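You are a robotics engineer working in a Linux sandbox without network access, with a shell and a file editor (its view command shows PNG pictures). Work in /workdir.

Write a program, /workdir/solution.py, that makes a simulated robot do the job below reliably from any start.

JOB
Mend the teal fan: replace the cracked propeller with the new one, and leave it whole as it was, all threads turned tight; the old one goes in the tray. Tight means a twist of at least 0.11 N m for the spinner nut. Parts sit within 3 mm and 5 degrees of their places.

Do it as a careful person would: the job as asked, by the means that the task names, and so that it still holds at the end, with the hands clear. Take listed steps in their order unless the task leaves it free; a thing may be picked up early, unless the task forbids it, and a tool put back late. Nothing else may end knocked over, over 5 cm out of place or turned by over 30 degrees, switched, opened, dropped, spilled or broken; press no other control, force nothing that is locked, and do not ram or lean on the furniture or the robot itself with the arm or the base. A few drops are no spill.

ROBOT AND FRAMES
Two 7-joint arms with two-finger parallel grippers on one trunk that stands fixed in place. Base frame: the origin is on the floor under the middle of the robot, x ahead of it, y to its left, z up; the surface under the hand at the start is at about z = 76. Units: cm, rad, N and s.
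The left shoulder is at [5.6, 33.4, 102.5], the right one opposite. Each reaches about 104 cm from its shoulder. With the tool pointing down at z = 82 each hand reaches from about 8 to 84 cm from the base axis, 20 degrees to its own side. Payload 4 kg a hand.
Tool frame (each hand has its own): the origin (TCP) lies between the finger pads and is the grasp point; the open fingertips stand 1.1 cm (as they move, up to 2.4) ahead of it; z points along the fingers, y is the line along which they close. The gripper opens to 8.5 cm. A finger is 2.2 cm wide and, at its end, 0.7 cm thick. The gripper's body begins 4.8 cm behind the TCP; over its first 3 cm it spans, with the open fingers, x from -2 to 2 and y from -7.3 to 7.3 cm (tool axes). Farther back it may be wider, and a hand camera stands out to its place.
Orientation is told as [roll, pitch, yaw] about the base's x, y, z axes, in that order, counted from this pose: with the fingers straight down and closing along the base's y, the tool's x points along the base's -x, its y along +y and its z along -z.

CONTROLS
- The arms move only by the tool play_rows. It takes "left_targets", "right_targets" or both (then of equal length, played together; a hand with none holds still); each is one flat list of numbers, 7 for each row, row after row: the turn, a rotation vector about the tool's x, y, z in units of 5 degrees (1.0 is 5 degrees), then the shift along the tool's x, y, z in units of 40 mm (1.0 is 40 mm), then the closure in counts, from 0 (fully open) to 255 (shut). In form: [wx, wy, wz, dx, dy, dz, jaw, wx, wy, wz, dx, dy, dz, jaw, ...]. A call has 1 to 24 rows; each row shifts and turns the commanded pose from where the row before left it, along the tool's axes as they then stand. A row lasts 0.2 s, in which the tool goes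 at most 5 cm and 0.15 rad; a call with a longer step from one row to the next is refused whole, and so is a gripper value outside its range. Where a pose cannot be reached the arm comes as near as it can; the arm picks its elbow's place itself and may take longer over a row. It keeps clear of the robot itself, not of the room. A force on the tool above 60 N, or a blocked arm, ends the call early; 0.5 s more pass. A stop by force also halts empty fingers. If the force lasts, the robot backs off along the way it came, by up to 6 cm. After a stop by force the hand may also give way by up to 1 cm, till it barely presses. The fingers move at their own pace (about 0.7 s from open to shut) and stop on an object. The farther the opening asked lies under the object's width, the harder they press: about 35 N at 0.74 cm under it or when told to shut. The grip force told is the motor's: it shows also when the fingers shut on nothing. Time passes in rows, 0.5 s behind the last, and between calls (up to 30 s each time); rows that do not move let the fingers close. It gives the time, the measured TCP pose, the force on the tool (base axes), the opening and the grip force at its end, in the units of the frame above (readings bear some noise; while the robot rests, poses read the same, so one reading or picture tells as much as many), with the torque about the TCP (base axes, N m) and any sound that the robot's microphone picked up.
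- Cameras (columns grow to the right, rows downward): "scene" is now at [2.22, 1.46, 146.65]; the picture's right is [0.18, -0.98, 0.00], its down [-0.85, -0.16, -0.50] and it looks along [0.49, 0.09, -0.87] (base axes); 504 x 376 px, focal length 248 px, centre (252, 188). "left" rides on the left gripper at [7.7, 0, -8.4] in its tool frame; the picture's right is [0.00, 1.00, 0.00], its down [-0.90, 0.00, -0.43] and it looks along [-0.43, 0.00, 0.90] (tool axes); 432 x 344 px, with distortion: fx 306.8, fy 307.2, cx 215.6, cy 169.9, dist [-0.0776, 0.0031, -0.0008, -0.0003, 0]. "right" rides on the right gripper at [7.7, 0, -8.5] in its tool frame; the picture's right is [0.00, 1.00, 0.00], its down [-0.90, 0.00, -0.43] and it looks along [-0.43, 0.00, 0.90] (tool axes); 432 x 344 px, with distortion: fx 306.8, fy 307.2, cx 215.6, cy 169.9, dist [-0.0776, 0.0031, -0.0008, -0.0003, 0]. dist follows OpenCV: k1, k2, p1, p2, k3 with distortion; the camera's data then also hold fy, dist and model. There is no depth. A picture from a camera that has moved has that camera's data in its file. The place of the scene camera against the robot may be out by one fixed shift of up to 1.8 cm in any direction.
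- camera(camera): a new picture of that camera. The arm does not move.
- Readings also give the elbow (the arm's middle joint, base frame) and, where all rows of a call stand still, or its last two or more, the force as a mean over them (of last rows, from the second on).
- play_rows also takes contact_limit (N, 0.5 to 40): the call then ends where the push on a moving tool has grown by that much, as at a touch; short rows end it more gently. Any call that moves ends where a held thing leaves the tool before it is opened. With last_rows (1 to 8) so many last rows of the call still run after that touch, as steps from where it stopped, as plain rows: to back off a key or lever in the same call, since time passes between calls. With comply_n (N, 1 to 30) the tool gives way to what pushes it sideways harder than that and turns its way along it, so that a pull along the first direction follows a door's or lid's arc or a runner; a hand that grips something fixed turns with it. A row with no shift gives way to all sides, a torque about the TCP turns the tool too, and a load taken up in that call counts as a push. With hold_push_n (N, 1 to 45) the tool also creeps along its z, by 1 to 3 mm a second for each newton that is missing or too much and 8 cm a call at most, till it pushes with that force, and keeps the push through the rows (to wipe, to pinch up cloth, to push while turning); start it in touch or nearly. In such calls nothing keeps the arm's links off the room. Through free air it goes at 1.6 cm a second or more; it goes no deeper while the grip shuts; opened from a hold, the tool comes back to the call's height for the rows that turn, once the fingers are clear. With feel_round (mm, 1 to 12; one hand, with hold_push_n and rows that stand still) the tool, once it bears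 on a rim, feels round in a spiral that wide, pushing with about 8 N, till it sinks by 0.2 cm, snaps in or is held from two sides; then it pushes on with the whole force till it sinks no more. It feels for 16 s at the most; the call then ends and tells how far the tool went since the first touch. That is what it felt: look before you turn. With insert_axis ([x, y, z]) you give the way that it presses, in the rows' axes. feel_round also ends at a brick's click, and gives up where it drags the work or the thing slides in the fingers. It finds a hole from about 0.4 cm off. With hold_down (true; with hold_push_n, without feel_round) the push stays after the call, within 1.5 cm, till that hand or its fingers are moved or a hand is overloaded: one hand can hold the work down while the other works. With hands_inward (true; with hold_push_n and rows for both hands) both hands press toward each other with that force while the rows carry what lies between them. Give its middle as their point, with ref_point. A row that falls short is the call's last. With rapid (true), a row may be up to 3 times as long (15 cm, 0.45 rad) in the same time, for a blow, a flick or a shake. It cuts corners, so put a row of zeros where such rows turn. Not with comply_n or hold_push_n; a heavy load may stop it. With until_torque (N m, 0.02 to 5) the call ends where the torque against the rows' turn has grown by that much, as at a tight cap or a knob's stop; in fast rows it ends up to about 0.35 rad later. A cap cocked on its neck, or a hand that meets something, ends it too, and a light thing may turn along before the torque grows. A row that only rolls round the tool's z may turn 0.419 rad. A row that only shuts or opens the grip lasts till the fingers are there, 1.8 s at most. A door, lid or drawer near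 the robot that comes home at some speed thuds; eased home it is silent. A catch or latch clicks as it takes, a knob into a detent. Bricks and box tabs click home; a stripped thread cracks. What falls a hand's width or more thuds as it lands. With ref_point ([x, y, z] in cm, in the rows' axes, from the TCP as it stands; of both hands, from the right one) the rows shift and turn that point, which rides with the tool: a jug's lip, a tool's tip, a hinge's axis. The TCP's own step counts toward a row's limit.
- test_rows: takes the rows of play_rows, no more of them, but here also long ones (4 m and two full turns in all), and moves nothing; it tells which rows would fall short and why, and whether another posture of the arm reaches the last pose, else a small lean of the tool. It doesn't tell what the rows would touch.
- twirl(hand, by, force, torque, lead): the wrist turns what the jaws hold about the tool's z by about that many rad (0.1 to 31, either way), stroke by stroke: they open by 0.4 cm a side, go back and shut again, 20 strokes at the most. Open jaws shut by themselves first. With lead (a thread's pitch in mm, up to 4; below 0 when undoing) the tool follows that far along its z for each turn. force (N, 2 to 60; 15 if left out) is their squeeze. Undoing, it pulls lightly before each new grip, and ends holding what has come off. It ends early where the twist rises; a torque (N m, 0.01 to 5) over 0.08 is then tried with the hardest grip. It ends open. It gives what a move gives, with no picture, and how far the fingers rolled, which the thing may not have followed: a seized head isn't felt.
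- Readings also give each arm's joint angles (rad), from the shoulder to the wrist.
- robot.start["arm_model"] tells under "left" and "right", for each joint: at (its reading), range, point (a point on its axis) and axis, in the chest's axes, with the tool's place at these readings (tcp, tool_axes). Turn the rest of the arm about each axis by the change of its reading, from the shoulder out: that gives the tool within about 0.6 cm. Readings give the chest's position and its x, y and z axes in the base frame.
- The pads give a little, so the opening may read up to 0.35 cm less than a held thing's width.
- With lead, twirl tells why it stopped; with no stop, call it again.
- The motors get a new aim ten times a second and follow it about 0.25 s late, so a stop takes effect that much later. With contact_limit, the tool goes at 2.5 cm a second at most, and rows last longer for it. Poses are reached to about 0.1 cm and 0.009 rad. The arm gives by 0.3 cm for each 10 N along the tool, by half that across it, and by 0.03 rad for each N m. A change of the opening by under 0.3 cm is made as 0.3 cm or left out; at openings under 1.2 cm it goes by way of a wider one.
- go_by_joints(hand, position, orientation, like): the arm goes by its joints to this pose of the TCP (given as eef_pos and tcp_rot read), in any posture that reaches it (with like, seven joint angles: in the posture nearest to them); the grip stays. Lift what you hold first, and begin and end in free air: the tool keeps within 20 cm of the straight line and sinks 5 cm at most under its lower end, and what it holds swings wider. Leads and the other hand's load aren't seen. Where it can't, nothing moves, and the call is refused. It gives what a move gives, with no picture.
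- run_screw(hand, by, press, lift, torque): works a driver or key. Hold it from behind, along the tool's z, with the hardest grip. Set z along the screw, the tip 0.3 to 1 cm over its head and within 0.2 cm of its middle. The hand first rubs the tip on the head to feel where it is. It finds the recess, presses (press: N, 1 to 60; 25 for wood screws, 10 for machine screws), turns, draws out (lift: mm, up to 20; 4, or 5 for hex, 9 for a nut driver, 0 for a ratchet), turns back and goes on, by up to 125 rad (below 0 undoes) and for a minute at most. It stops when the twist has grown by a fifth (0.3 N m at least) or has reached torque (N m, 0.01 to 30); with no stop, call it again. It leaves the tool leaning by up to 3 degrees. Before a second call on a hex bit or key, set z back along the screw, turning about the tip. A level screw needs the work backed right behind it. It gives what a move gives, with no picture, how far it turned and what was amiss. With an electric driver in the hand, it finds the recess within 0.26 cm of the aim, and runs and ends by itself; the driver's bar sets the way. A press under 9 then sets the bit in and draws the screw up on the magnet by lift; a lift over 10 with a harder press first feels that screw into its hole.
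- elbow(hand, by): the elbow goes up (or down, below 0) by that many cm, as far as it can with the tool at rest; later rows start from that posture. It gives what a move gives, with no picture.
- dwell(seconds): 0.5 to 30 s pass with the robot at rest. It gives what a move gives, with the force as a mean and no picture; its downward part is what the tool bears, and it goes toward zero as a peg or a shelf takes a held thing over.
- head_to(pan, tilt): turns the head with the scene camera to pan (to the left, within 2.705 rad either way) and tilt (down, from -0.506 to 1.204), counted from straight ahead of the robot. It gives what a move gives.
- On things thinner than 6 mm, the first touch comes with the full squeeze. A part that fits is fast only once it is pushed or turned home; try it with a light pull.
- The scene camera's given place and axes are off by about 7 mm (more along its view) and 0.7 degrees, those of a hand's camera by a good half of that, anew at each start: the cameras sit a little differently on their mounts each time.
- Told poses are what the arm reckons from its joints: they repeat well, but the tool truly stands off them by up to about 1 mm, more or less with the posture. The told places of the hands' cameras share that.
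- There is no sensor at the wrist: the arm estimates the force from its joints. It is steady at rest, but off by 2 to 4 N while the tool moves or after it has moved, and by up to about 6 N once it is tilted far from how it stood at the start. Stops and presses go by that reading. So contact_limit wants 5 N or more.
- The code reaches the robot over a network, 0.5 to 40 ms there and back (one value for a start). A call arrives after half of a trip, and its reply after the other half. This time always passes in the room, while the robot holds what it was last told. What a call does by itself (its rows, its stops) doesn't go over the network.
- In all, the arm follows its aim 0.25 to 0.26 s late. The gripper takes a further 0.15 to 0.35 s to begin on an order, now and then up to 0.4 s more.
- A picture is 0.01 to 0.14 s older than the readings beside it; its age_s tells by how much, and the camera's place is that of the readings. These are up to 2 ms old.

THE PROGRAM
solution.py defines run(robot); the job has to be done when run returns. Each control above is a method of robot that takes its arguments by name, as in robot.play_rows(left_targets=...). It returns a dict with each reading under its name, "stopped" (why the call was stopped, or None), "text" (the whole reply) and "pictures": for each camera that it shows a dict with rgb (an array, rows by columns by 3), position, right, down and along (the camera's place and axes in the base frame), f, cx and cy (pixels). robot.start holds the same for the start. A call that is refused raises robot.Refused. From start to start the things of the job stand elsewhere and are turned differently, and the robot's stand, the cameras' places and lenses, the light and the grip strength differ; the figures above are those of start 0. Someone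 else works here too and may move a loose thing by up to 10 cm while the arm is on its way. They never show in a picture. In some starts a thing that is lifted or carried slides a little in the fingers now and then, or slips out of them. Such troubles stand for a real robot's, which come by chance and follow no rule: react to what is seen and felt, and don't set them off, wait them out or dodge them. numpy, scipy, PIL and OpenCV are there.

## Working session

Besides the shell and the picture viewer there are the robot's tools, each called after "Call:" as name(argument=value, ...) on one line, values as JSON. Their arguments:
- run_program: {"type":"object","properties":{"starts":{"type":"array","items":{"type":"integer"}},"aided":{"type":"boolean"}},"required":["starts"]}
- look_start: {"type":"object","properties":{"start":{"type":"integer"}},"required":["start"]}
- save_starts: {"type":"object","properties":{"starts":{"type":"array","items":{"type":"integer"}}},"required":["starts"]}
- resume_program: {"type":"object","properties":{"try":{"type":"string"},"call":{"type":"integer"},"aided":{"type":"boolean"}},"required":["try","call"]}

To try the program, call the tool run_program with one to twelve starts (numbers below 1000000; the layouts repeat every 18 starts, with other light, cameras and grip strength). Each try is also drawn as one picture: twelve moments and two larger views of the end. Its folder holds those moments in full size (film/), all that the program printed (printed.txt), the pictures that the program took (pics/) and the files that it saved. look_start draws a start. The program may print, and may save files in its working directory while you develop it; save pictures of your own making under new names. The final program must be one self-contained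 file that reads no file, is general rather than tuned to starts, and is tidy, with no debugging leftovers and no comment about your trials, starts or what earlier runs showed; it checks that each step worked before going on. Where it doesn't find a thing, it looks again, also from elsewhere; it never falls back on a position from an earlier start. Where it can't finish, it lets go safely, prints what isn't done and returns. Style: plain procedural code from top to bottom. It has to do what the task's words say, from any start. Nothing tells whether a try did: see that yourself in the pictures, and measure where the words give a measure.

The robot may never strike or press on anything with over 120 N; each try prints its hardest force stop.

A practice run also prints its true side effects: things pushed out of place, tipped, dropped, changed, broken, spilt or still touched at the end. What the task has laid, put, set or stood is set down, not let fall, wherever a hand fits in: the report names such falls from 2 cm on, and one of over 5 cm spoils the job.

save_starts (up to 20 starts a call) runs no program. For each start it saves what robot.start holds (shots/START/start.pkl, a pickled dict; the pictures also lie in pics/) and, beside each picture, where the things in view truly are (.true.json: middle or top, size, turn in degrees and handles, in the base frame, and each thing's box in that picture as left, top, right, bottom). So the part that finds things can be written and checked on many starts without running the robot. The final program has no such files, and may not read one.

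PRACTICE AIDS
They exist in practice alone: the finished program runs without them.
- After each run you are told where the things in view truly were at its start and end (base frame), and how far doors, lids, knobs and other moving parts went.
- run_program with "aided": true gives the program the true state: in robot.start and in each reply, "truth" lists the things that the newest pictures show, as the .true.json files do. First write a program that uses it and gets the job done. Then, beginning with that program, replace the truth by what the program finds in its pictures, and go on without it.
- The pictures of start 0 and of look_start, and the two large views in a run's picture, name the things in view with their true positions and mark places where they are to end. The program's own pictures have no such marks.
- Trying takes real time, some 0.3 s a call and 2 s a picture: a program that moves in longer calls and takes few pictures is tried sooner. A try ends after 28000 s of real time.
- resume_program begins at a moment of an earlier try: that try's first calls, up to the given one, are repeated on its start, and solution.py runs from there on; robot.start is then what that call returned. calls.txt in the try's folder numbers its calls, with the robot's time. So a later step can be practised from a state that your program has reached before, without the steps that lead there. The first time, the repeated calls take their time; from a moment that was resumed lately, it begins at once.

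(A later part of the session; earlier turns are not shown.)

```bash
cd /workdir/dev; cat part2.py | head -520
```

```text
def pin_down(view, part, guess):
    """The exact pose of a part that stands upright within a centimetre of a guess, or None."""
    kind = part['kind']
    if kind == 'dome':
        pose = scan([view], DOME_RING, guess, 1.2, 0.15, 1.5)
        pose, score = fit_guard([view], DOME, EYELETS, pose, [0.08, 0.08, 0, 0, 0])
    else:
        outline = KINDS[kind]['outline']
        pose = scan([view], outline, facing(view, guess), 1.2 if kind == 'hub' else 0.6, 0.06, 1.0)
        pose, score = fit([view], outline, pose, [0.04, 0.04, 0, 0, 0, 0], (1.0, 0.7))
        if kind == 'clip' and brightness(view, circle(0.55, 0.3, 12, half_arc=1.0), pose) > 110:
            return None
        pose[5] = guess[5]
    if kind == 'hub':
        blades, shows = match([view], part['colour'], BLADES, pose, pose[2] + 1.2, 0.2, 0.2,
                              np.arange(120) * THIRD / 120)
        if shows < 0.2:
            return None
        pose[5] = blades[5]
    return pose if score > KINDS[kind]['plain'] else None


def patch_of(views, part, guess, reach, refuted=()):
    """Where the part's colour shows best in its shape, level with a guess and within reach; and how well."""
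    not_at = [(*pose[:2], KINDS[part['kind']]['radius'] + 1) for pose in refuted]
    if part['kind'] in LIES:
        not_at += [(*other['pose'][:2], KINDS[other['kind']]['radius'] + 0.2) for other in job['parts']
                   if other is not part and (other['kind'], other['on']) in (('clip', 'fan'), ('clip', 'table'), ('dome', 'table'))]
    if guess[2] < TABLE + 8:
        not_at.append((*job['fan'][:2], 9))
    elif part['kind'] == 'clip':
        not_at.append((*job['fan'][:2], 3.2))
    shape, height, step, turns = PATCHES[part['kind']]
    pose, score = match(views, part['colour'], shape, guess, guess[2] + height, reach, step, turns, not_at)
    return upright(pose, guess[2], guess[5]), score


def likely_poses(view, part, guess, reach, refuted=()):
    """Rough poses at which a picture may show the part, the likeliest first."""
    refuted = list(refuted)
    for _ in range(4):
        pose, score = patch_of([view], part, guess, reach, refuted)
        if score < 0.3:
            return
        yield pose
        refuted.append(pose)


def spot(view, part, guess, reach):
    """The pose of a part that stands upright on the table within reach of a guess, or None."""
    poses = (pin_down(view, part, rough) for rough in likely_poses(view, part, guess, reach))
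    return next((pose for pose in poses if pose is not None), None)


def hues_only(view):
    """The view with its brightness evened out, so that shadows and highlights leave no edges."""
    rgb = blurred(view, 0.5) + 6
    return dict(view, layers={}, picture=dict(view['picture'], rgb=160 * (rgb / rgb.mean(2, keepdims=True)) ** 1.5))


def lie_of(views, part, guess):
    """How a small part lies on the table, and its pose; None and the guess if it isn't plain."""
    views, best = views + [hues_only(view) for view in views], (0.45, None, guess)
    for lie, outline in LIES[part['kind']].items():
        poses = np.array([scan(views, outline, upright(guess, guess[2], turn), 0.7, 0.1, 1.0)
                          for turn in np.arange(24) * np.pi / 12])
        pose = poses[support(views, outline, poses, 1.0).argmax()]
        pose, score = fit(views, outline, pose, [0.04, 0.04, 0, 0, 0, 0.08], (1.0, 0.7))
        score -= 0.03 * (lie == 'upright')
        if score > best[0]:
            best = (score, lie, pose)
    return best[1:]


def mount_error(pictures, fan):
    """Work out how a hand camera sits on its mount, from pictures of the dome's ring from several sides.

    Gives the error, the fan's pose, and by how far the pictures still disagree."""
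    mount, ring = np.zeros(6), DOME_RING[:, :3].mean(0)
    for reach, spread, blurs in ((2.4, [0.2, 0.2, 0.5], (2.0, 1.2, 0.7)), (0.4, [0.1, 0.1, 0.1], (1.0, 0.7))):
        seen = []
        for picture in pictures:
            view = make_view(picture, mount)
            pose = scan([view], DOME_RING, fan, reach, reach / 12, blurs[0])
            pose = fit([view], DOME_RING, pose, [*spread, 0, 0, 0], blurs)[0]
            seen.append((pose[:3] + ring - view['at']) @ view['axes'])

        def misses(guess):
            views = [make_view(picture, guess[:6]) for picture in pictures]
            off = [view['at'] + view['axes'] @ place - ring - [*guess[6:], FAN_Z] for view, place in zip(views, seen)]
            return np.r_[np.ravel(off), guess[:3] * 0.08, guess[3:6] * 4.0]

        result = least_squares(misses, np.r_[mount, fan[:2]])
        mount, fan = result.x[:6], np.r_[result.x[6:], fan[2:]]
    return mount, fan, np.abs(result.fun[:-6]).max()


# ---------------------------------------------------------------- the arms

def order(control, **arguments):
    reply = getattr(job['robot'], control)(**arguments)
    if 'right_eef_pos' in reply:
        job['reading'] = reply
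    job['heard'] += ' '.join(row for row in reply['text'].splitlines() if row.startswith('heard'))
    return reply


def look(camera):
    """A new view; that of a hand's camera comes with the outlines of its fingers."""
    view = make_view(order('camera', camera=camera)['pictures'][camera], job['mount'][camera])
    if camera != 'scene':
        tool, half = measured(camera), job['reading'][camera + '_width'] / 2
        tip = 2.5 - 1.2 * (half / 4.25) ** 3
        corners = np.array([(x, half + y, z) for x in (-1.3, 1.3)
                            for y, z in ((-0.1, tip), (1.8, tip), (5, -2), (5, -6), (-0.1, -6))])
        view['fingers'] = [
            cv2.convexHull(np.int32(project(view, tool[:3] + corners * [1, side, 1] @ tool_axes(tool).T)[0]))
            for side in (-1, 1)]
    return view


def tool_axes(pose):
    return Rotation.from_euler('xyz', pose[3:]).as_matrix() @ FINGERS_DOWN


def measured(hand):
    """The tool's pose as read, its yaw counted on from the turn of the last joint."""
    reading = job['reading']
    pose = np.r_[reading[hand + '_eef_pos'], reading[hand + '_tcp_rot']]
    wound = reading[hand + '_joint angles'][6] - 2.45
    pose[5] = nearest(pose[5], -SIDE[hand] * wound)
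    return pose


def upright(place, z, yaw):
    return np.array([place[0], place[1], z, 0, 0, yaw])


def raised(pose, by):
    return pose + [0, 0, by, 0, 0, 0]


def ceiling(hand, place):
    """The greatest height at which the hand, pointing down, reaches a place."""
    return SHOULDER[hand][2] - WRIST_TO_TOOL + np.sqrt(max(73.0 ** 2 - apart(place, SHOULDER[hand]) ** 2, 0))


def check_hold(hand):
    part = job['held'][hand]
    if part and job['reading'][hand + '_width'] < part['grip width'] - 0.7:
        part['pose'] = upright(measured(hand), TABLE, part['pose'][5])
        part['on'], job['held'][hand] = 'lost', None
        raise Setback(f"the {part['name']} has slipped out of the fingers")


def heed(hand, reply):
    """Raise a setback if a move was stopped by anything but the touch that it was to feel for."""
    if reply['stopped'] and 'as much as was asked' not in reply['stopped']:
        job['aim'][hand] = measured(hand)
        order('dwell', seconds=1.0)
        check_hold(hand)
        raise Setback(f"the {hand} hand was stopped: {reply['stopped']}")


def play(hand, path, step, **stops):
    """Play the rows that lead from the hand's aim straight to each pose of a path."""
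    poses = [job['aim'][hand]]
    for goal in path:
        way = goal - poses[-1]
        count = int(max(1, np.ceil(np.linalg.norm(way[:3]) / step), np.ceil(np.linalg.norm(way[3:]) / 0.13)))
        poses += [*np.linspace(poses[-1], goal, count + 1)[1:], goal]
    rows = []
    for here, there in zip(poses, poses[1:] + poses[-1:]):
        back = tool_axes(here).T
        turn = Rotation.from_matrix(back @ tool_axes(there)).as_rotvec()
        rows.append([*np.degrees(turn) / 5, *back @ (there - here)[:3] / 4, job['jaw'][hand]])
    for i in range(0, len(rows), 24):
        reply = order('play_rows', **{hand + '_targets': np.ravel(rows[i:i + 24]).tolist()}, **stops)
        if reply['stopped']:
            break
    job['aim'][hand] = poses[-1]
    heed(hand, reply)
    return reply


def move(hand, goal, step=3.5, via=()):
    """Go to a pose through free air."""
    for path in ([*via, goal], [goal]):
        length = np.linalg.norm((goal - [job['aim'][hand], *path][-2])[:3])
        reply = play(hand, path, step)
        check_hold(hand)
        miss = measured(hand) - goal
        if np.linalg.norm(miss[:3]) < 0.5:
            job['aim'][hand] = goal + miss * np.repeat([min(0.35 + length / 25, 1.0), 0.35], 3)
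            return
        job['aim'][hand] = goal + miss
        if 'out of reach' in reply['text'] or np.linalg.norm(reply[hand + '_wrist_force']) > 10:
            break
    raise Setback(f'the {hand} hand fell short of {np.round(goal[:3])}')


def feel(hand, rise, force, step=0.15):
    """Go straight up or down till the hand meets a resistance.  Tells whether it did."""
    start = job['aim'][hand]
    touched = bool(play(hand, [raised(start, rise)], max(step, abs(rise) / 21.9), contact_limit=force)['stopped'])
    gone = measured(hand)[2] - start[2]
    if touched:
        job['aim'][hand] = raised(start, gone)
    elif abs(gone - rise) > 0.25:
        play(hand, [raised(start, gone)], 0.3)
    check_hold(hand)
    return touched


def creep(hand, goal, force):
    """Go slowly towards a pose till the hand meets a resistance.  Tells whether it got there."""
    play(hand, [goal], 0.4, contact_limit=force)
    job['aim'][hand] = measured(hand)
    check_hold(hand)
    return np.linalg.norm((job['aim'][hand] - goal)[:3]) < 1.0


def bearing(hand, place):
    """How far the arm is swung inwards when the hand is over a place."""
    reach = place[:2] - SHOULDER[hand][:2]
    return -SIDE[hand] * np.arctan2(reach[1], reach[0])


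def posture(hand, pose):
    """Roughly the joint angles at a pose with the fingers down, for an elbow that stands outwards."""
    inwards = bearing(hand, pose)
    return [inwards - 0.85, 0.6, -1.4, 1.5, 0.6, 1.5, 2.55 - SIDE[hand] * pose[5] - inwards]


def towards_fan(hand, place, spare):
    """The yaw that has the camera look over a place at the fan, or the nearest with so much turn to spare."""
    middle, way = SIDE[hand] * (2.55 - bearing(hand, place)), job['fan'] - place
    return middle + np.clip(nearest(np.arctan2(way[1], way[0]), middle) - middle, spare - 2.8, 2.8 - spare)


def swing(hand, goal):
    """Go by the joints, which keeps the shoulder from winding up, in legs that stay near the straight line."""
    start = job['aim'][hand]
    legs = int(abs(bearing(hand, goal) - bearing(hand, start)) / 0.75) + 1
    for leg in range(1, legs + 1):
        pose = start + (goal - start) * leg / legs
        reply = order('go_by_joints', hand=hand, position=pose[:3].tolist(), orientation=pose[3:].tolist(),
                      like=posture(hand, pose))
        job['aim'][hand] = measured(hand)
        heed(hand, reply)
        check_hold(hand)


def safe_level(hand, start, goal):
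    """The height of the tool at which it and what it holds pass safely between two places."""
    part = job['held'][hand]
    passes = min(apart(pose, job['fan']) for pose in np.linspace(start, goal, 21))
    if passes > 32:
        return TABLE + 13
    if not part:
        return OVER_FAN
    over_dome = part['kind'] == 'clip' and passes < 11
    return TABLE + KINDS[part['kind']]['meets'] + (5.2 if over_dome else 2.5) + measured(hand)[2] - held_pose(hand)[2]


def travel(hand, goal):
    """Go to a pose by rising, crossing at a safe height and sinking; with a small load, in one go."""
    start, part = job['aim'][hand], job['held'][hand]
    if apart(start, goal) < 1.0 and abs(goal[5] - start[5]) < 0.2:
        move(hand, goal, 2.0)
        return
    far = apart(start, goal) > (48 if part else 12)
    level = max(safe_level(hand, start, goal), OVER_FAN if far else 0)
    up, over = (raised(pose, max(min(level, ceiling(hand, pose)) - pose[2], 0)) for pose in (start, goal))
    if far:
        if up[2] > start[2] + 0.5:
            move(hand, up)
        with suppress(job['robot'].Refused):
            swing(hand, over)
        move(hand, goal, 2.5, [over])
    else:
        move(hand, goal, 3.5 if part else 2.5, [up, over])


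def hover(hand, place, z, yaw):
    """Go over a place, as near to the height as the arm reaches, and look."""
    travel(hand, upright(place, min(z, ceiling(hand, place)), yaw))
    return look(hand)


def set_jaw(hand, opening):
    job['jaw'][hand] = float(np.clip(255 * (1 - opening / 8.55), 0, 255))
    return order('play_rows', **{hand + '_targets': [0, 0, 0, 0, 0, 0, job['jaw'][hand]]})[hand + '_width']


def twirl(nut, by, torque):
    """Set the fingers at the nut's height and turn it; gives how far they rolled and why they stopped."""
    kind = KINDS['nut']
    if job['jaw']['right'] < 255:
        move('right', upright(nut['pose'], nut['pose'][2] + kind['grip'], job['aim']['right'][5]), 0.3)
    reply = order('twirl', hand='right', by=by, force=20, torque=torque, lead=float(np.copysign(THREAD, by)))
    rolled, why = float(reply.get('fingers rolled', 0)), str(reply['stopped'] or '')
    job['aim']['right'] = measured('right')
    job['jaw']['right'] = 255.0 if reply['right_finger_force'] > 8 else 255 * (1 - reply['right_width'] / 8.55)
    nut['pose'][2] = np.clip(nut['pose'][2] - rolled / (2 * np.pi) * THREAD / 10, TABLE + kind['home'], TABLE + kind['rests'])
    if reply['right_width'] < kind['width'] - 0.7:
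        raise Setback('the fingers have lost the spinner nut')
    return rolled, why


def stand_aside(hand):
    side = SIDE[hand]
    travel(hand, upright((44, side * max(45, side * job['fan'][1] + 42)), OVER_FAN + 8, side * np.pi / 2))


def clear_yaw(hand, place, wanted, period):
    """Of the yaws a whole number of periods from the wanted one, the nearest that leaves the hand room."""
    best = (np.inf, wanted)
    for yaw in wanted + period * np.arange(-24, 25):
        if abs(posture(hand, upright(place, 0, yaw))[6]) < 2.3:
            corners = place[:2] + np.array([(-11, 3), (-11, -3), (0, 8), (0, -8), (5, 0)]) @ level_turn(yaw).T
            room = min(min(apart(corner, job['fan']) - 15, job['back'] - corner[0]) for corner in corners)
            best = min(best, (abs(yaw - wanted) + 3 * max(-room, 0), yaw))
    return best[1]


# ---------------------------------------------------------------- finding things

def glance(pan):
    order('head_to', pan=float(pan), tilt=1.0)
    order('dwell', seconds=0.5)
    return look('scene')


def glances():
    """Pictures from the head: first as it stands, then turned to several sides."""
    yield look('scene')
    for pan in (0.0, -0.6, 0.6):
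        yield glance(pan)


def sight_fan():
    """The rough pose of the closed fan: a teal knob in the middle of two wire rings."""
    for view in glances():
        refuted = []
        for _ in range(6):
            knob = match([view], 'teal', disc(2.7), (45, 0), FAN_Z + 4.6, 50, 0.4, not_at=refuted)[0]
            pose, score = fit([view], DOME_RINGS, upright(knob, FAN_Z, 0), [0.4, 0.4, 0.8, 0, 0, 0])
            if score > 0.28:
                return upright(knob, FAN_Z, 0)
            refuted.append((*knob[:2], 4.5))
    raise Setback("the fan isn't to be seen")


def sight(name, colour, shape, z, period):
    """The rough pose of a large coloured thing, from the head."""
    for view in glances():
        pose, score = match([view], colour, shape, (45, 0), z, 85, 0.5, np.arange(12) * period / 12)
        if score > 0.4:
            return pose
    raise Setback(f"the {name} isn't to be seen")


def calibrate(hand):
    """Look at the closed fan from several sides, for the camera's mount and the fan's pose."""
    side = SIDE[hand]
    for _ in range(3):
        view = hover(hand, job['fan'], OVER_FAN + 7.5, side * 0.5)
        rough = scan([view], DOME_RING, job['fan'], 14, 0.25, 2.0)
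        pose, score = fit([view], DOME_RING, rough, [0.2, 0.2, 0.4, 0, 0, 0])
        if score < 0.4:
            raise Setback("the dome isn't where it was seen from afar")
        moved, job['fan'] = apart(pose, job['fan']), upright(pose, FAN_Z, job['fan'][5])
        if moved < 5:
            break
    fan = job['fan']
    pictures = [view['picture']]
    for shift, rise, yaw in (((0, 0), 0.5, 1.5), ((0, 0), 7.5, 2.5), ((0, 0), 0.5, 3.5), ((0, 0), 7.5, 4.3),
                             ((2, 6 * side), 5.5, 3.1)):
        pictures.append(hover(hand, fan[:2] + shift, OVER_FAN + rise, side * yaw)['picture'])
    mount, fan, disagreement = mount_error(pictures, fan)
    if disagreement > 0.15:
        raise Setback(f"the {hand} camera's pictures of the fan disagree")
    job['mount'][hand] = mount
    views = [make_view(picture, mount) for picture in pictures]
    job['fan'] = fit_guard(views, DOME, np.vstack([EYELETS, CLIPS_ON]), fan, [0.03, 0.03, 0, 0, 0])[0]


def measure_fan(hand):
    """Measure the fan's pose anew from two sides, following it if it has been moved."""
    closed = job['dome']['on'] == 'fan'
    ring, wires, lugs = (DOME_RING, DOME, np.vstack([EYELETS, CLIPS_ON])) if closed else (CAGE_RIM, CAGE, BRACKETS)
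    for rise, turn in ((4, 1.2), (4, 0.8), (9, 1.2), (4, 1.0)):
        yaws = sorted(MID_YAW[hand] + np.array([-turn, turn]), key=lambda yaw: abs(yaw - job['aim'][hand][5]))
        views = [hover(hand, job['fan'], OVER_FAN + rise, yaw) for yaw in yaws]
        pose = scan(views, ring, job['fan'], 1.0, 0.1, 1.0)
        if support(views, ring, pose)[0] < 0.3:
            pose = scan(views, ring, job['fan'], 14, 0.25, 2.0)
            pose = scan(views, ring, pose, 0.5, 0.1, 1.0)
        pose, score = fit_guard(views, wires, lugs, pose, [0.06, 0.06, 0, 0, 0])
        if score > 0.25:
            moved, job['fan'] = apart(pose, job['fan']), pose
            if moved < 2:
                return views
    raise Setback("the fan isn't where it was")


def place_on_fan(part, height='home'):
    """The pose that a part has on the fan."""
    fan = job['fan']
    place = fan[:2] + part['circle'] * heading(fan[5] + part['turn'])
    return upright(place, TABLE + KINDS[part['kind']][height], fan[5] + part['turn'])


def survey_table():
    """Map the bare wood on the right of the fan, along the table's front, where parts can be set down."""
    fan, wood = job['fan'], 0
    for shift in (24, 50):
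        view = hover('right', (42, fan[1] - shift), OVER_FAN + 8, -np.pi / 2)
        shows, places = colour_map(view, 'wood', (40, fan[1] - 50), TABLE, 55, 0.5)
        wood = np.maximum(wood, shows)
    bare = cv2.medianBlur(np.uint8(wood > 0.5), 7)
    job['room'] = 0.5 * cv2.distanceTransform(np.pad(bare, 1), cv2.DIST_L2, 5)[1:-1, 1:-1]
    job['places'] = places[..., :2]
    job['back'] = places[np.argmax(bare.sum(1) > 40), 0, 0] + FREE_DEPTH
    job['room'][places[..., 0] > job['back'] - 7] = 0


def berth(part):
    """How far from the fan's axis a part must stand for the hand to come straight down on it and lift it."""
    return max(21, 14.5 + KINDS[part['kind']]['radius'])


def free_place(part, from_fan=0):
    """A place on the table with room for the part and the fingers, handy to the fan."""
    places, radius = job['places'], KINDS[part['kind']]['radius']

    def distance(pose):
        return np.linalg.norm(places - pose[:2], axis=-1)

    room = np.minimum(job['room'], distance(job['fan']) - 16.5)
    for other in job['parts']:
        taken = other['pose'] if other['on'] == 'table' else other.get('parking')
        if other is not part and taken is not None:
            room = np.minimum(room, distance(taken) - KINDS[other['kind']]['radius'])
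    if radius > 5:
        merit = np.minimum(room - radius, 1.5) + 0.04 * distance(job['fan'])
    else:
        merit = np.minimum(room - radius, 4.2) - 0.06 * distance(place_on_fan(part))
    merit -= np.maximum(max(berth(part) + 1.5, from_fan) - distance(job['fan']), 0)
    for place in job['blocked']:
        merit -= 2 * (distance(place) < 4)
    reach = distance(SHOULDER['right'])
    merit[(reach < 30) | (reach > (58 if radius > 5 else 62))] = -np.inf
    best = np.unravel_index(merit.argmax(), merit.shape)
    if room[best] < (0.8 * radius if radius > 5 else 3.5):
        raise Setback(f"there is no room on the table for the {part['name']}")
    return places[best]


def search_places(part):
    """Poses round which to look for a loose part: on the fan if it was lost there, then all over the bench."""
    last, fan = part['pose'], job['fan']
    on_fan = [upright(fan[:2] + side, TABLE + KINDS[part['kind']]['lands'], last[5]) for side in ((0, -1), (0, 1))]
    places = [last[:2] + (x, y) for x in (0, 15, -15) for y in (0, 20, -20, 40, -40)]
    places = [place for place in places if apart(place, fan) > 18]
    places += [fan[:2] + 17 * heading(turn) for turn in np.arange(6) * np.pi / 3]
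    places = [upright(place, TABLE, last[5]) for place in sorted(places, key=lambda place: apart(place, last))]
    yield from [on_fan[0], *places[:5], on_fan[1], *places[5:]] if apart(last, fan) < 16 else places
    if part['kind'] == 'hub':
        yield upright(sight(part['name'], part['colour'], BLADES, TABLE + 1.2, THIRD), TABLE, last[5])


def within_reach(hand, place):
    over_table = job['back'] - FREE_DEPTH < place[0] < job['back']
    return over_table and ceiling(hand, place) > OVER_FAN - 3 and apart(place, SHOULDER[hand]) > 22


def locate(part):
    """The rough pose of a loose part, wherever it lies and however, from two sides."""
    hand, small, refuted = part['hand'], part['kind'] in LIES, []
    for place in search_places(part):
        if not within_reach(hand, place):
            continue
        on_fan = place[2] > TABLE + 8
        view = hover(hand, place, OVER_FAN + 8 * on_fan, towards_fan(hand, place, 0.8))
        for rough in likely_poses(view, part, place, 14 if on_fan else 22, [] if on_fan else refuted):
            if not within_reach(hand, rough):
                continue
            yaw = towards_fan(hand, rough, 0.8)
            views = [hover(hand, rough, OVER_FAN + 4 * on_fan, yaw + turn) for turn in (-0.8, 0.8)]
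            rises = np.arange(-3 if on_fan else 0, 4.6 if on_fan or small else 14, 0.3)
            sightings = [patch_of(views, part, raised(rough, rise), 3 if small else 7) for rise in rises]
            pose, score = max(sightings, key=lambda seen: seen[1])
            if score > 0.52:
                return pose if pose[2] > TABLE + 1.3 else upright(pose, TABLE, pose[5])
            if not on_fan:
                refuted.append(rough)
    raise Setback(f"the {part['name']} isn't to be found")


def find_tray(colour):
    for _ in range(3):
        view = hover('left', job['tray'][:2] - (0, 7), OVER_FAN + 4, np.pi / 2)
        pose, score = match([view], colour, TRAY, job['tray'], TABLE + 3.4, 14, 0.25, np.arange(30) * np.pi / 60)
        if score < 0.55:
            pose = sight('tray', colour, TRAY, TABLE + 3, np.pi / 2)
        moved, job['tray'] = apart(pose, job['tray']), pose
        if score >= 0.55 and moved < 4:
            return
    raise Setback("the tray isn't where it was")


# ---------------------------------------------------------------- handling parts

def held_pose(hand):
    """The pose of the held part, going by the hand."""
    part, tool = job['held'][hand], measured(hand)
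```

```bash
cd /workdir/dev; sed -n 516,1010p part2.py
```

```text
# ---------------------------------------------------------------- handling parts

def held_pose(hand):
    """The pose of the held part, going by the hand."""
    part, tool = job['held'][hand], measured(hand)
    turn = tool_axes(tool) @ part['turn_in_hand']
    yaw, pitch, roll = Rotation.from_matrix(turn).as_euler('zyx')
    return np.array([*(tool[:3] + tool_axes(tool) @ part['place_in_hand']), roll, pitch, yaw])


def note_hold(hand, part, pose):
    """Note that the hand holds the part, and how, given the part's present pose."""
    tool = measured(hand)
    part['place_in_hand'] = tool_axes(tool).T @ (pose - tool)[:3]
    part['turn_in_hand'] = tool_axes(tool).T @ Rotation.from_euler('zyx', pose[:2:-1]).as_matrix()
    part['on'], part['grip width'], job['held'][hand] = 'hand', job['reading'][hand + '_width'], part


def tool_for(hand, pose, yaw):
    """The tool's pose, near the given yaw, that brings the held part upright to a pose."""
    part = job['held'][hand]
    axes = Rotation.from_euler('z', pose[5]).as_matrix() @ part['turn_in_hand'].T
    angles = Rotation.from_matrix(axes @ FINGERS_DOWN).as_euler('xyz')
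    period = {'dome': 2 * np.pi, 'hub': THIRD}.get(part['kind'])
    turn = nearest(angles[2], yaw, period) - angles[2] if period else yaw - angles[2]
    axes = Rotation.from_euler('z', turn).as_matrix() @ axes
    return np.r_[pose[:3] - axes @ part['place_in_hand'], angles + [0, 0, turn]]


def look_in_hand(hand, carried=True):
    """See how the held part lies in the fingers; gives the picture and whether the hold is still good."""
    part, view, expected = job['held'][hand], look(hand), held_pose(hand)
    kind = KINDS[part['kind']]
    if part['kind'] == 'dome':
        pose = fit([view], DOME_RING, expected, [0.2, 0.2, 0.3, 0.02, 0.02, 0], (2.5, 1.5, 1.0))[0]
        pose, score = fit_guard([view], DOME, EYELETS, pose, [0.04, 0.04, 0.04, 0.005, 0.005])
        good = max(np.linalg.norm((pose - expected)[:3]), POST_CIRCLE * abs(pose[5] - expected[5])) < 1.0
    else:
        pose = facing(view, expected)
        if carried:
            poses = np.array([raised(pose, -sunk) for sunk in (0, *np.arange(0.25, 1.3, 0.05))])
            pose = poses[support([view], kind['outline'], poses, 1.0).argmax()]
        pose = scan([view], kind['outline'], pose, 0.8, 0.05, 1.0)
        pose, score = fit([view], kind['outline'], pose, [0.03, 0.03, 0, 0, 0, 0], (1.0, 0.7))
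        pose[5] = expected[5]
        good = apart(pose, expected) < 0.2 and measured(hand)[2] - pose[2] < kind['grip'] + 0.9
    if score < 0.8 * kind['plain']:
        return view, False
    note_hold(hand, part, pose)
    return view, good


def reach_for(hand, part, yaw):
    """Bring the open fingers down round a part, watching that it stays where it is."""
    kind = KINDS[part['kind']]
    set_jaw(hand, kind['gape'])
    for _ in range(4):
        pose = part['pose']
        rise = 4.5 if kind['radius'] < 5 or part['on'] == 'fan' else 10
        view = hover(hand, pose, pose[2] + kind['grip'] + rise, yaw)
        seen = pin_down(view, part, pose) if part['on'] == 'fan' else spot(view, part, pose, 8)
        if seen is None or part['on'] != 'fan' and apart(seen, job['fan']) < berth(part):
            return False
        part['pose'] = seen
        if apart(seen, pose) < 0.8:
            break
    grasp = upright(part['pose'], part['pose'][2] + kind['grip'], yaw)
    move(hand, raised(grasp, 4.0), 2.0)
    if feel(hand, grasp[2] - job['aim'][hand][2], 9, 0.45):
        raise Setback(f"the fingers met something on their way down to the {part['name']}")
    return True


def grip(hand, part):
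    kind = KINDS[part['kind']]
    width = set_jaw(hand, 0)
    if abs(width - kind['width']) > 0.3:
        set_jaw(hand, kind['gape'])
        raise Setback(f"the fingers didn't close on the {part['name']}")
    note_hold(hand, part, part['pose'])
    look_in_hand(hand, carried=False)


def pick_up(hand, part):
    """Take a part from the table."""
    wanted = nearest(part['pose'][5] + np.pi, -np.pi) if part['kind'] == 'dome' else part['yaw']
    yaw = clear_yaw(hand, part['pose'], wanted, THIRD if part['kind'] == 'dome' else np.pi / 8)
    try:
        if not reach_for(hand, part, yaw):
            raise Setback(f"the {part['name']} isn't where it was")
        grip(hand, part)
    except Setback:
        part['on'] = 'lost'
        raise


def open_and_rise(hand):
    """Open the fingers a little if they are shut, and draw the hand straight up."""
    if job['jaw'][hand] == 255:
        set_jaw(hand, job['reading'][hand + '_width'] + 2.4)
    move(hand, raised(job['aim'][hand], 5), 1.5)


def let_go(hand, on):
    part = job['held'][hand]
    part['pose'], part['on'], job['held'][hand] = held_pose(hand) * [1, 1, 1, 0, 0, 1], on, None
    open_and_rise(hand)


def lower_to(hand, place, z, yaw, margin=3.0):
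    """Carry the held part to a place and lower it till it meets something."""
    goal = tool_for(hand, upright(place, z, held_pose(hand)[5] + yaw - measured(hand)[5]), yaw)
    travel(hand, raised(goal, 1.5 + margin))
    if not feel(hand, -margin, 8, 0.5):
        feel(hand, -2.6, 6)


def set_down(hand, place, z, on):
    """Stand the held part on a level surface, let go, and check that it stands there."""
    part = job['held'][hand]
    lower_to(hand, place, z, clear_yaw(hand, place, part['yaw'], np.pi / 8))
    if held_pose(hand)[2] > z + 1.2 and len(job['blocked']) < 4:
        job['blocked'].append(place)
        raise Setback(f"the {part['name']} met something before it stood")
    let_go(hand, on)
    part['pose'][2] = z
    view = look(hand)
    pose = pin_down(view, part, part['pose'])
    if pose is None or part['kind'] in LIES and lie_of([view], part, pose)[0] != 'upright':
        part['on'] = 'lost'
        raise Setback(f"the {part['name']} doesn't stand where it was set down")
    part['pose'] = pose


def park(part):
    """Set the part in the right hand down on a free place, minding where the new propeller lies by now."""
    new, place = job['new'], free_place(part)
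    if new['on'] == 'table':
        view = hover('right', place, OVER_FAN, clear_yaw('right', place, part['yaw'], np.pi / 8))
        seen = spot(view, new, new['pose'], 11)
        if seen is not None and apart(seen, new['pose']) > 2:
            new['pose'] = seen
            place = free_place(part)
    part['parking'] = place
    set_down('right', place, TABLE, 'table')


def fetch(part, yaws, beside):
    """Take a part however it lies and lay it on a roomy place; beside the fan, reach in under the cage."""
    hand, kind, pose, fan = part['hand'], KINDS[part['kind']], part['pose'], job['fan']
    lean = np.clip((18.3 - apart(pose, fan)) / 13, 0, 0.65) if beside else 0
    outside = fan + (pose - fan) * berth(part) / apart(pose, fan) if beside else pose
    set_jaw(hand, kind['gape'] - 0.6 * (part['kind'] == 'nut'))
    for yaw in yaws:
        grasp = np.r_[pose[:2] - 1.5 * np.tan(lean) * heading(yaw), pose[2] + kind['grip'] - 0.1, 0, -lean, yaw]
        near = grasp - np.r_[4.5 * tool_axes(grasp)[:, 2], 0, 0, 0]
        entry = upright(outside, near[2], yaw)
        travel(hand, entry)
        if creep(hand, near, 6) and creep(hand, grasp, 6) and set_jaw(hand, 0) > 0.6 * kind['width']:
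            break
        set_jaw(hand, kind['gape'])
        creep(hand, near, 6)
        creep(hand, entry, 20)
    else:
        raise Setback(f"the fingers can't get at the {part['name']}")
    note_hold(hand, part, raised(pose, measured(hand)[2] - grasp[2]))
    if not (creep(hand, near, 12) and creep(hand, entry, 12)):
        let_go(hand, 'lost')
        raise Setback(f"the {part['name']} is caught")
    place = job['tray'] if hand == 'left' else free_place(part, 30)
    lower_to(hand, place, TABLE, SIDE[hand] * (np.pi / 2 - bearing(hand, place)), 3 + 0.7 * kind['radius'])
    let_go(hand, 'lost')


def tip_over(part):
    """Give the small part under the right hand a quarter turn: take it leaning one way, leave it leaning the other."""
    yaw = job['aim']['right'][5]
    grasp = np.array([*part['pose'][:2] + 1.2 * heading(yaw), TABLE + 2.65, 0, 0.79, yaw])
    set_jaw('right', KINDS[part['kind']]['gape'])
    move('right', raised(grasp, 3), 1.5)
    feel('right', -3, 6, 0.3)
    set_jaw('right', 0)
    move('right', grasp + [0, 0, 1.5, 0, -1.31, 0], 0.5, [raised(grasp, 1.5)])
    feel('right', -1.8, 6)
    open_and_rise('right')


def find(part):
    """Find a lost part, and see to it that it stands upright: on its seat, or on the table clear of the fan."""
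    hand, kind, seat = part['hand'], KINDS[part['kind']], place_on_fan(part, 'rests')
    if apart(part['pose'], seat) < 3:
        pose = pin_down(hover(hand, seat, seat[2] + kind['grip'] + 4.5, part['yaw']), part, seat)
        if pose is not None and apart(pose, seat) < 0.5:
            part['pose'], part['on'] = pose, 'fan'
            return
    for _ in range(7):
        pose, lie = locate(part), None
        inwards = np.arctan2(*(job['fan'] - pose)[1::-1])
        beside = pose[2] < TABLE + 3 and apart(pose, job['fan']) < berth(part)
        if pose[2] == TABLE and not beside:
            pose, lie = look_closely(part, pose)
        part['pose'] = pose
        if lie == 'upright':
            part['on'] = 'table'
            return
        if beside:
            yaws = [towards_fan(hand, pose, spare) + turn for spare, turn in ((0, 0), (0.5, -0.5), (0.5, 0.5))]
        else:
            ways = [pose[5]] if lie == 'on its side' else inwards + np.array([0, np.pi / 2, np.pi / 4])
            yaws = [clear_yaw(hand, pose, nearest(way, MID_YAW[hand], np.pi), np.pi) for way in ways]
        fetch(part, yaws, beside)
        if lie:
            tip_over(part)
    raise Setback(f"the {part['name']} can't be stood upright")


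def look_closely(part, guess):
    """The exact pose of a part on the table and how it lies, if that is plain."""
    hand = part['hand']
    yaw = clear_yaw(hand, guess, MID_YAW[hand], np.pi / 8)
    if part['kind'] not in LIES:
        pose = pin_down(hover(hand, guess, TABLE + 16, yaw), part, guess)
        return (guess, None) if pose is None else (pose, 'upright')
    views = [hover(hand, guess, TABLE + 8, clear_yaw(hand, guess, yaw + turn, np.pi / 8)) for turn in (-0.4, 0.4)]
    return lie_of(views, part, guess)[::-1]


def reach_on_fan(hand, part):
    """Bring the open fingers round a part that sits on the fan, measuring the fan again if it isn't there."""
    for _ in range(2):
        part['pose'] = np.r_[place_on_fan(part)[:2], part['pose'][2], place_on_fan(part)[3:]]
        if reach_for(hand, part, part['yaw']):
            return
        measure_fan(hand)
    raise Setback(f"the {part['name']} couldn't be made out on the fan")


def lift_off(hand, part):
    """Draw the held part straight up off its post or shaft; if it is fast, put it back and let go."""
    rise, bearing = TABLE + KINDS[part['kind']]['meets'] + 1.0 - held_pose(hand)[2], job['reading'][hand + '_wrist_force'][2]
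    start = job['aim'][hand]
    if feel(hand, rise, 25, 0.15) or job['reading'][hand + '_wrist_force'][2] < bearing - 9:
        feel(hand, start[2] - job['aim'][hand][2], 25)
        let_go(hand, 'fan')
        raise Setback(f"the {part['name']} doesn't come off")


def lower_onto(part, goal):
    """Thread the held part onto its post or shaft, trying round about if it comes to rest on the tip."""
    kind = KINDS[part['kind']]
    fall = kind['meets'] - kind['rests']
    for shift in SEARCH:
        over = tool_for('right', goal + [*shift, fall + 0.6, 0, 0, 0], part['yaw'])
        move('right', over, 1.0)
        for force in (6, 12):
            feel('right', goal[2] - 0.9 - held_pose('right')[2], force)
            if held_pose('right')[2] < goal[2] + min(0.6, fall / 2):
                return
        move('right', raised(job['aim']['right'], over[2] - job['aim']['right'][2]), 0.4)
        if not look_in_hand('right')[1]:
            break
    raise Setback(f"the {part['name']} doesn't go on")


def find_post(view, place):
    """The exact place of the post that stands in an eyelet of the dome."""
    eyelet = scan([view], EYELET, upright(place, FAN_Z, 0), 0.8, 0.05, 1.0)
    eyelet, score = fit([view], EYELET, eyelet, [0.03, 0.03, 0, 0, 0, 0], (1.0, 0.7))
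    if score < 0.55:
        raise Setback("the post isn't where it was")
    post = scan([view], POST, facing(view, upright(eyelet, TABLE + KINDS['clip']['meets'], 0)), 0.15, 0.03, 0.7)
    return (post[:2] + eyelet[:2]) / 2


def fan_in_place(view):
    pose = scan([view], CAGE, job['fan'], 1.5, 0.1, 1.0)
    return apart(pose, job['fan']) < 0.4 and support([view], CAGE, pose)[0] > 0.17


def fit_on_fan(part):
    """Fetch a part and lower it onto its place on the fan."""
    measure_fan('right')
    pick_up('right', part)
    travel('right', tool_for('right', raised(place_on_fan(part, 'meets'), 2.0), part['yaw']))
    view, good = look_in_hand('right')
    if not good:
        raise Setback(f"the {part['name']} has slid in the fingers")
    goal = place_on_fan(part, 'rests')
    if part['kind'] == 'clip':
        goal[:2] = find_post(view, goal)
    elif not fan_in_place(view):
        raise Setback("the fan isn't where it was")
    lower_onto(part, goal)
    part['pose'], part['on'], job['held']['right'] = goal, 'fan', None


def sits_right(part, views):
    """Tell whether a part sits at its place and proper height on the fan."""
    home = place_on_fan(part)
    if part['kind'] == 'dome':
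        pose, score = fit(views, DOME_RING, home, [0.1, 0.1, 0.3, 0.02, 0.02, 0])
        error = abs(pose[2] - home[2]) + POST_CIRCLE * np.hypot(*pose[3:5])
    else:
        pose, score = fit(views, KINDS[part['kind']]['outline'][:32], home, [0.1, 0.1, 0.3, 0, 0, 0])
        error = np.linalg.norm((pose - home)[:3])
    part['pose'] = np.r_[pose[:3], home[3:]]
    return score > 0.8 * KINDS[part['kind']]['plain'] and error < 0.45


# ---------------------------------------------------------------- the steps of the job

def get_bearings():
    withdraw()
    job['fan'] = sight_fan()
    job['tray'] = sight('tray', 'red', TRAY, TABLE + 3, np.pi / 2)
    rough = sight('new propeller', 'blue', BLADES, TABLE + 1.2, THIRD)
    job['new']['pose'] = upright(rough, TABLE, rough[5])
    stand_aside('right')
    calibrate('left')
    stand_aside('left')
    calibrate('right')
    survey_table()
    for part in job['parts']:
        if part['on'] == 'fan':
            part['pose'] = place_on_fan(part)
    find(job['new'])
    for clip in job['clips']:
        clip['yaw'] = nearest(job['fan'][5] + clip['turn'], -2.2, np.pi)
    job['dome']['yaw'] = job['fan'][5] - np.pi
    for part in (job['dome'], job['nut']):
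        part['parking'] = free_place(part)


def take_off(part):
    """Pull a clip or the dome off the fan and set it on the table."""
    if part['on'] == 'fan':
        reach_on_fan('right', part)
        grip('right', part)
        lift_off('right', part)
        park(part)


def unscrew(nut):
    if nut['on'] == 'fan':
        measure_fan('right')
        reach_on_fan('right', nut)
        if not any('come off' in twirl(nut, -7.4, 0.5)[1] for _ in range(8)):
            raise Setback("the spinner nut doesn't come off its thread")
        note_hold('right', nut, upright(nut['pose'], job['aim']['right'][2] - KINDS['nut']['grip'], 0))
        lift_off('right', nut)
        park(nut)


def scrap(old):
    """Take the cracked propeller off the shaft and lay it in the tray."""
    stand_aside('right')
    find_tray('red' if old['on'] == 'fan' else 'red or yellow')
    if old['on'] == 'fan':
        measure_fan('left')
        reach_on_fan('left', old)
        job['new']['turn'] = old['pose'][5] - job['fan'][5]
        grip('left', old)
        lift_off('left', old)
    elif old['on'] != 'tray':
        pick_up('left', old)
    if old['on'] == 'hand':
        set_down('left', job['tray'], TABLE + 0.4, 'tray')
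    find_tray('red or yellow')
    if apart(old['pose'], job['tray']) > 2.5:
        old['on'] = 'lost'
        raise Setback("the cracked propeller doesn't lie in the tray")
    stand_aside('left')


def put_on(part):
    """Set the new propeller or the dome on the fan."""
    if part['on'] != 'fan':
        fit_on_fan(part)
        open_and_rise('right')
    before = job['fan']
    views = measure_fan('right')
    off_posts = part['kind'] == 'dome' and apart(before, job['fan']) + POST_CIRCLE * abs(before[5] - job['fan'][5]) > 0.8
    if off_posts or not sits_right(part, views):
        take_off(part)
        raise Setback(f"the {part['name']} didn't sit right")


def screw_on(nut):
    if nut['on'] != 'fan':
        fit_on_fan(nut)
    else:
        reach_on_fan('right', nut)
    for _ in range(10):
        rolled, why = twirl(nut, 7.4, TIGHT)
        if 'torque' in why and rolled < 0.5:
            break
    else:
        raise Setback("the spinner nut doesn't get tight")
    open_and_rise('right')
    if not sits_right(nut, measure_fan('right')):
        unscrew(nut)
        raise Setback("the spinner nut didn't sit right")


def click_on(clip):
    if clip['on'] != 'fan':
        job['heard'] = ''
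        fit_on_fan(clip)
    elif 'snap' not in job['heard']:
        reach_on_fan('right', clip)
        set_jaw('right', 0)
    for push in (20, 24, 29):
        if 'snap' not in job['heard']:
            feel('right', -2.9, push)
    open_and_rise('right')
    if 'snap' not in job['heard']:
        raise Setback(f"the {clip['name']} doesn't click home")


def inspect():
    if not sits_right(job['dome'], measure_fan('right')):
        raise Setback("the dome doesn't sit right")


def recover():
    """After a setback: draw the hands straight up, and set down what they hold."""
    for hand in ('right', 'left'):
        part = job['held'][hand]
        if part and apart(held_pose(hand), job['fan']) < 15 and held_pose(hand)[2] < OVER_FAN - 8.5:
            lift_off(hand, part)
        if part and hand == 'left':
            set_down(hand, job['tray'], TABLE + 0.4, 'tray')
        elif part:
            park(part)
        elif job['aim'][hand][2] < OVER_FAN - 3:
            open_and_rise(hand)


def persist(step, *parts):
    """Do a step, with new attempts after setbacks unless one keeps coming back.  Tells whether it got done."""
    troubles = []
    while len(troubles) < 12 and troubles.count(troubles[-1] if troubles else None) < 4:
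        try:
            if troubles:
                recover()
            for part in parts:
                if part['on'] == 'lost':
                    find(part)
            step(*parts)
            return True
        except (Setback, job['robot'].Refused) as trouble:
            print(f'Setback: {trouble}')
            troubles.append(str(trouble))
    return False


def withdraw():
    for hand in ('right', 'left'):
        stand_aside(hand)


def run(robot):
    def part(name, kind, colour, on='fan', circle=0.0, turn=0.0, hand='right'):
        return dict(name=name, kind=kind, colour=colour, on=on, circle=circle, turn=turn, hand=hand, yaw=MID_YAW[hand])

    clips = [part(f'{which} clip', 'clip', 'dark', circle=POST_CIRCLE, turn=turn)
             for which, turn in (('far', 0.0), ('right', -THIRD), ('left', THIRD))]
    dome, nut = part('dome', 'dome', 'teal'), part('spinner nut', 'nut', 'pale')
    old = part('cracked propeller', 'hub', 'yellow', hand='left')
    new = part('new propeller', 'hub', 'blue', on='lost')
    job.update(robot=robot, reading=robot.start, heard='', parts=[*clips, dome, nut, old, new], clips=clips, dome=dome,
               nut=nut, new=new, fan=upright((45, 0), FAN_Z, 0), held={'left': None, 'right': None}, blocked=[],
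               jaw={'left': 0.0, 'right': 0.0}, mount={name: np.zeros(6) for name in ('scene', 'left', 'right')})
    job['aim'] = {hand: measured(hand) for hand in ('left', 'right')}

    steps = [('find the fan, the new propeller and the tray', get_bearings)]
    steps += [(f"pull off the {clip['name']}", take_off, clip) for clip in clips]
    steps += [('lift off the dome', take_off, dome), ('unscrew the spinner nut', unscrew, nut),
              ('lay the cracked propeller in the tray', scrap, old), ('fit the new propeller', put_on, new),
              ('tighten the spinner nut', screw_on, nut), ('put the dome back', put_on, dome)]
    steps += [(f"click on the {clip['name']}", click_on, clip) for clip in clips]
    steps += [('check the closed fan', inspect)]
    undone = []
    while steps:
        task, step, *parts = steps.pop(0)
        if not persist(step, *parts):
            persist(recover)
            mislaid = any(part['on'] == 'lost' and part['kind'] in LIES for part in parts)
            if not mislaid or step in (screw_on, click_on):
                undone.append(task)
            if not mislaid or step is screw_on:
                break
    persist(withdraw)
    undone += [step[0] for step in steps]
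    print('Not done: ' + '; '.join(undone) if undone else 'The fan is mended.')
```

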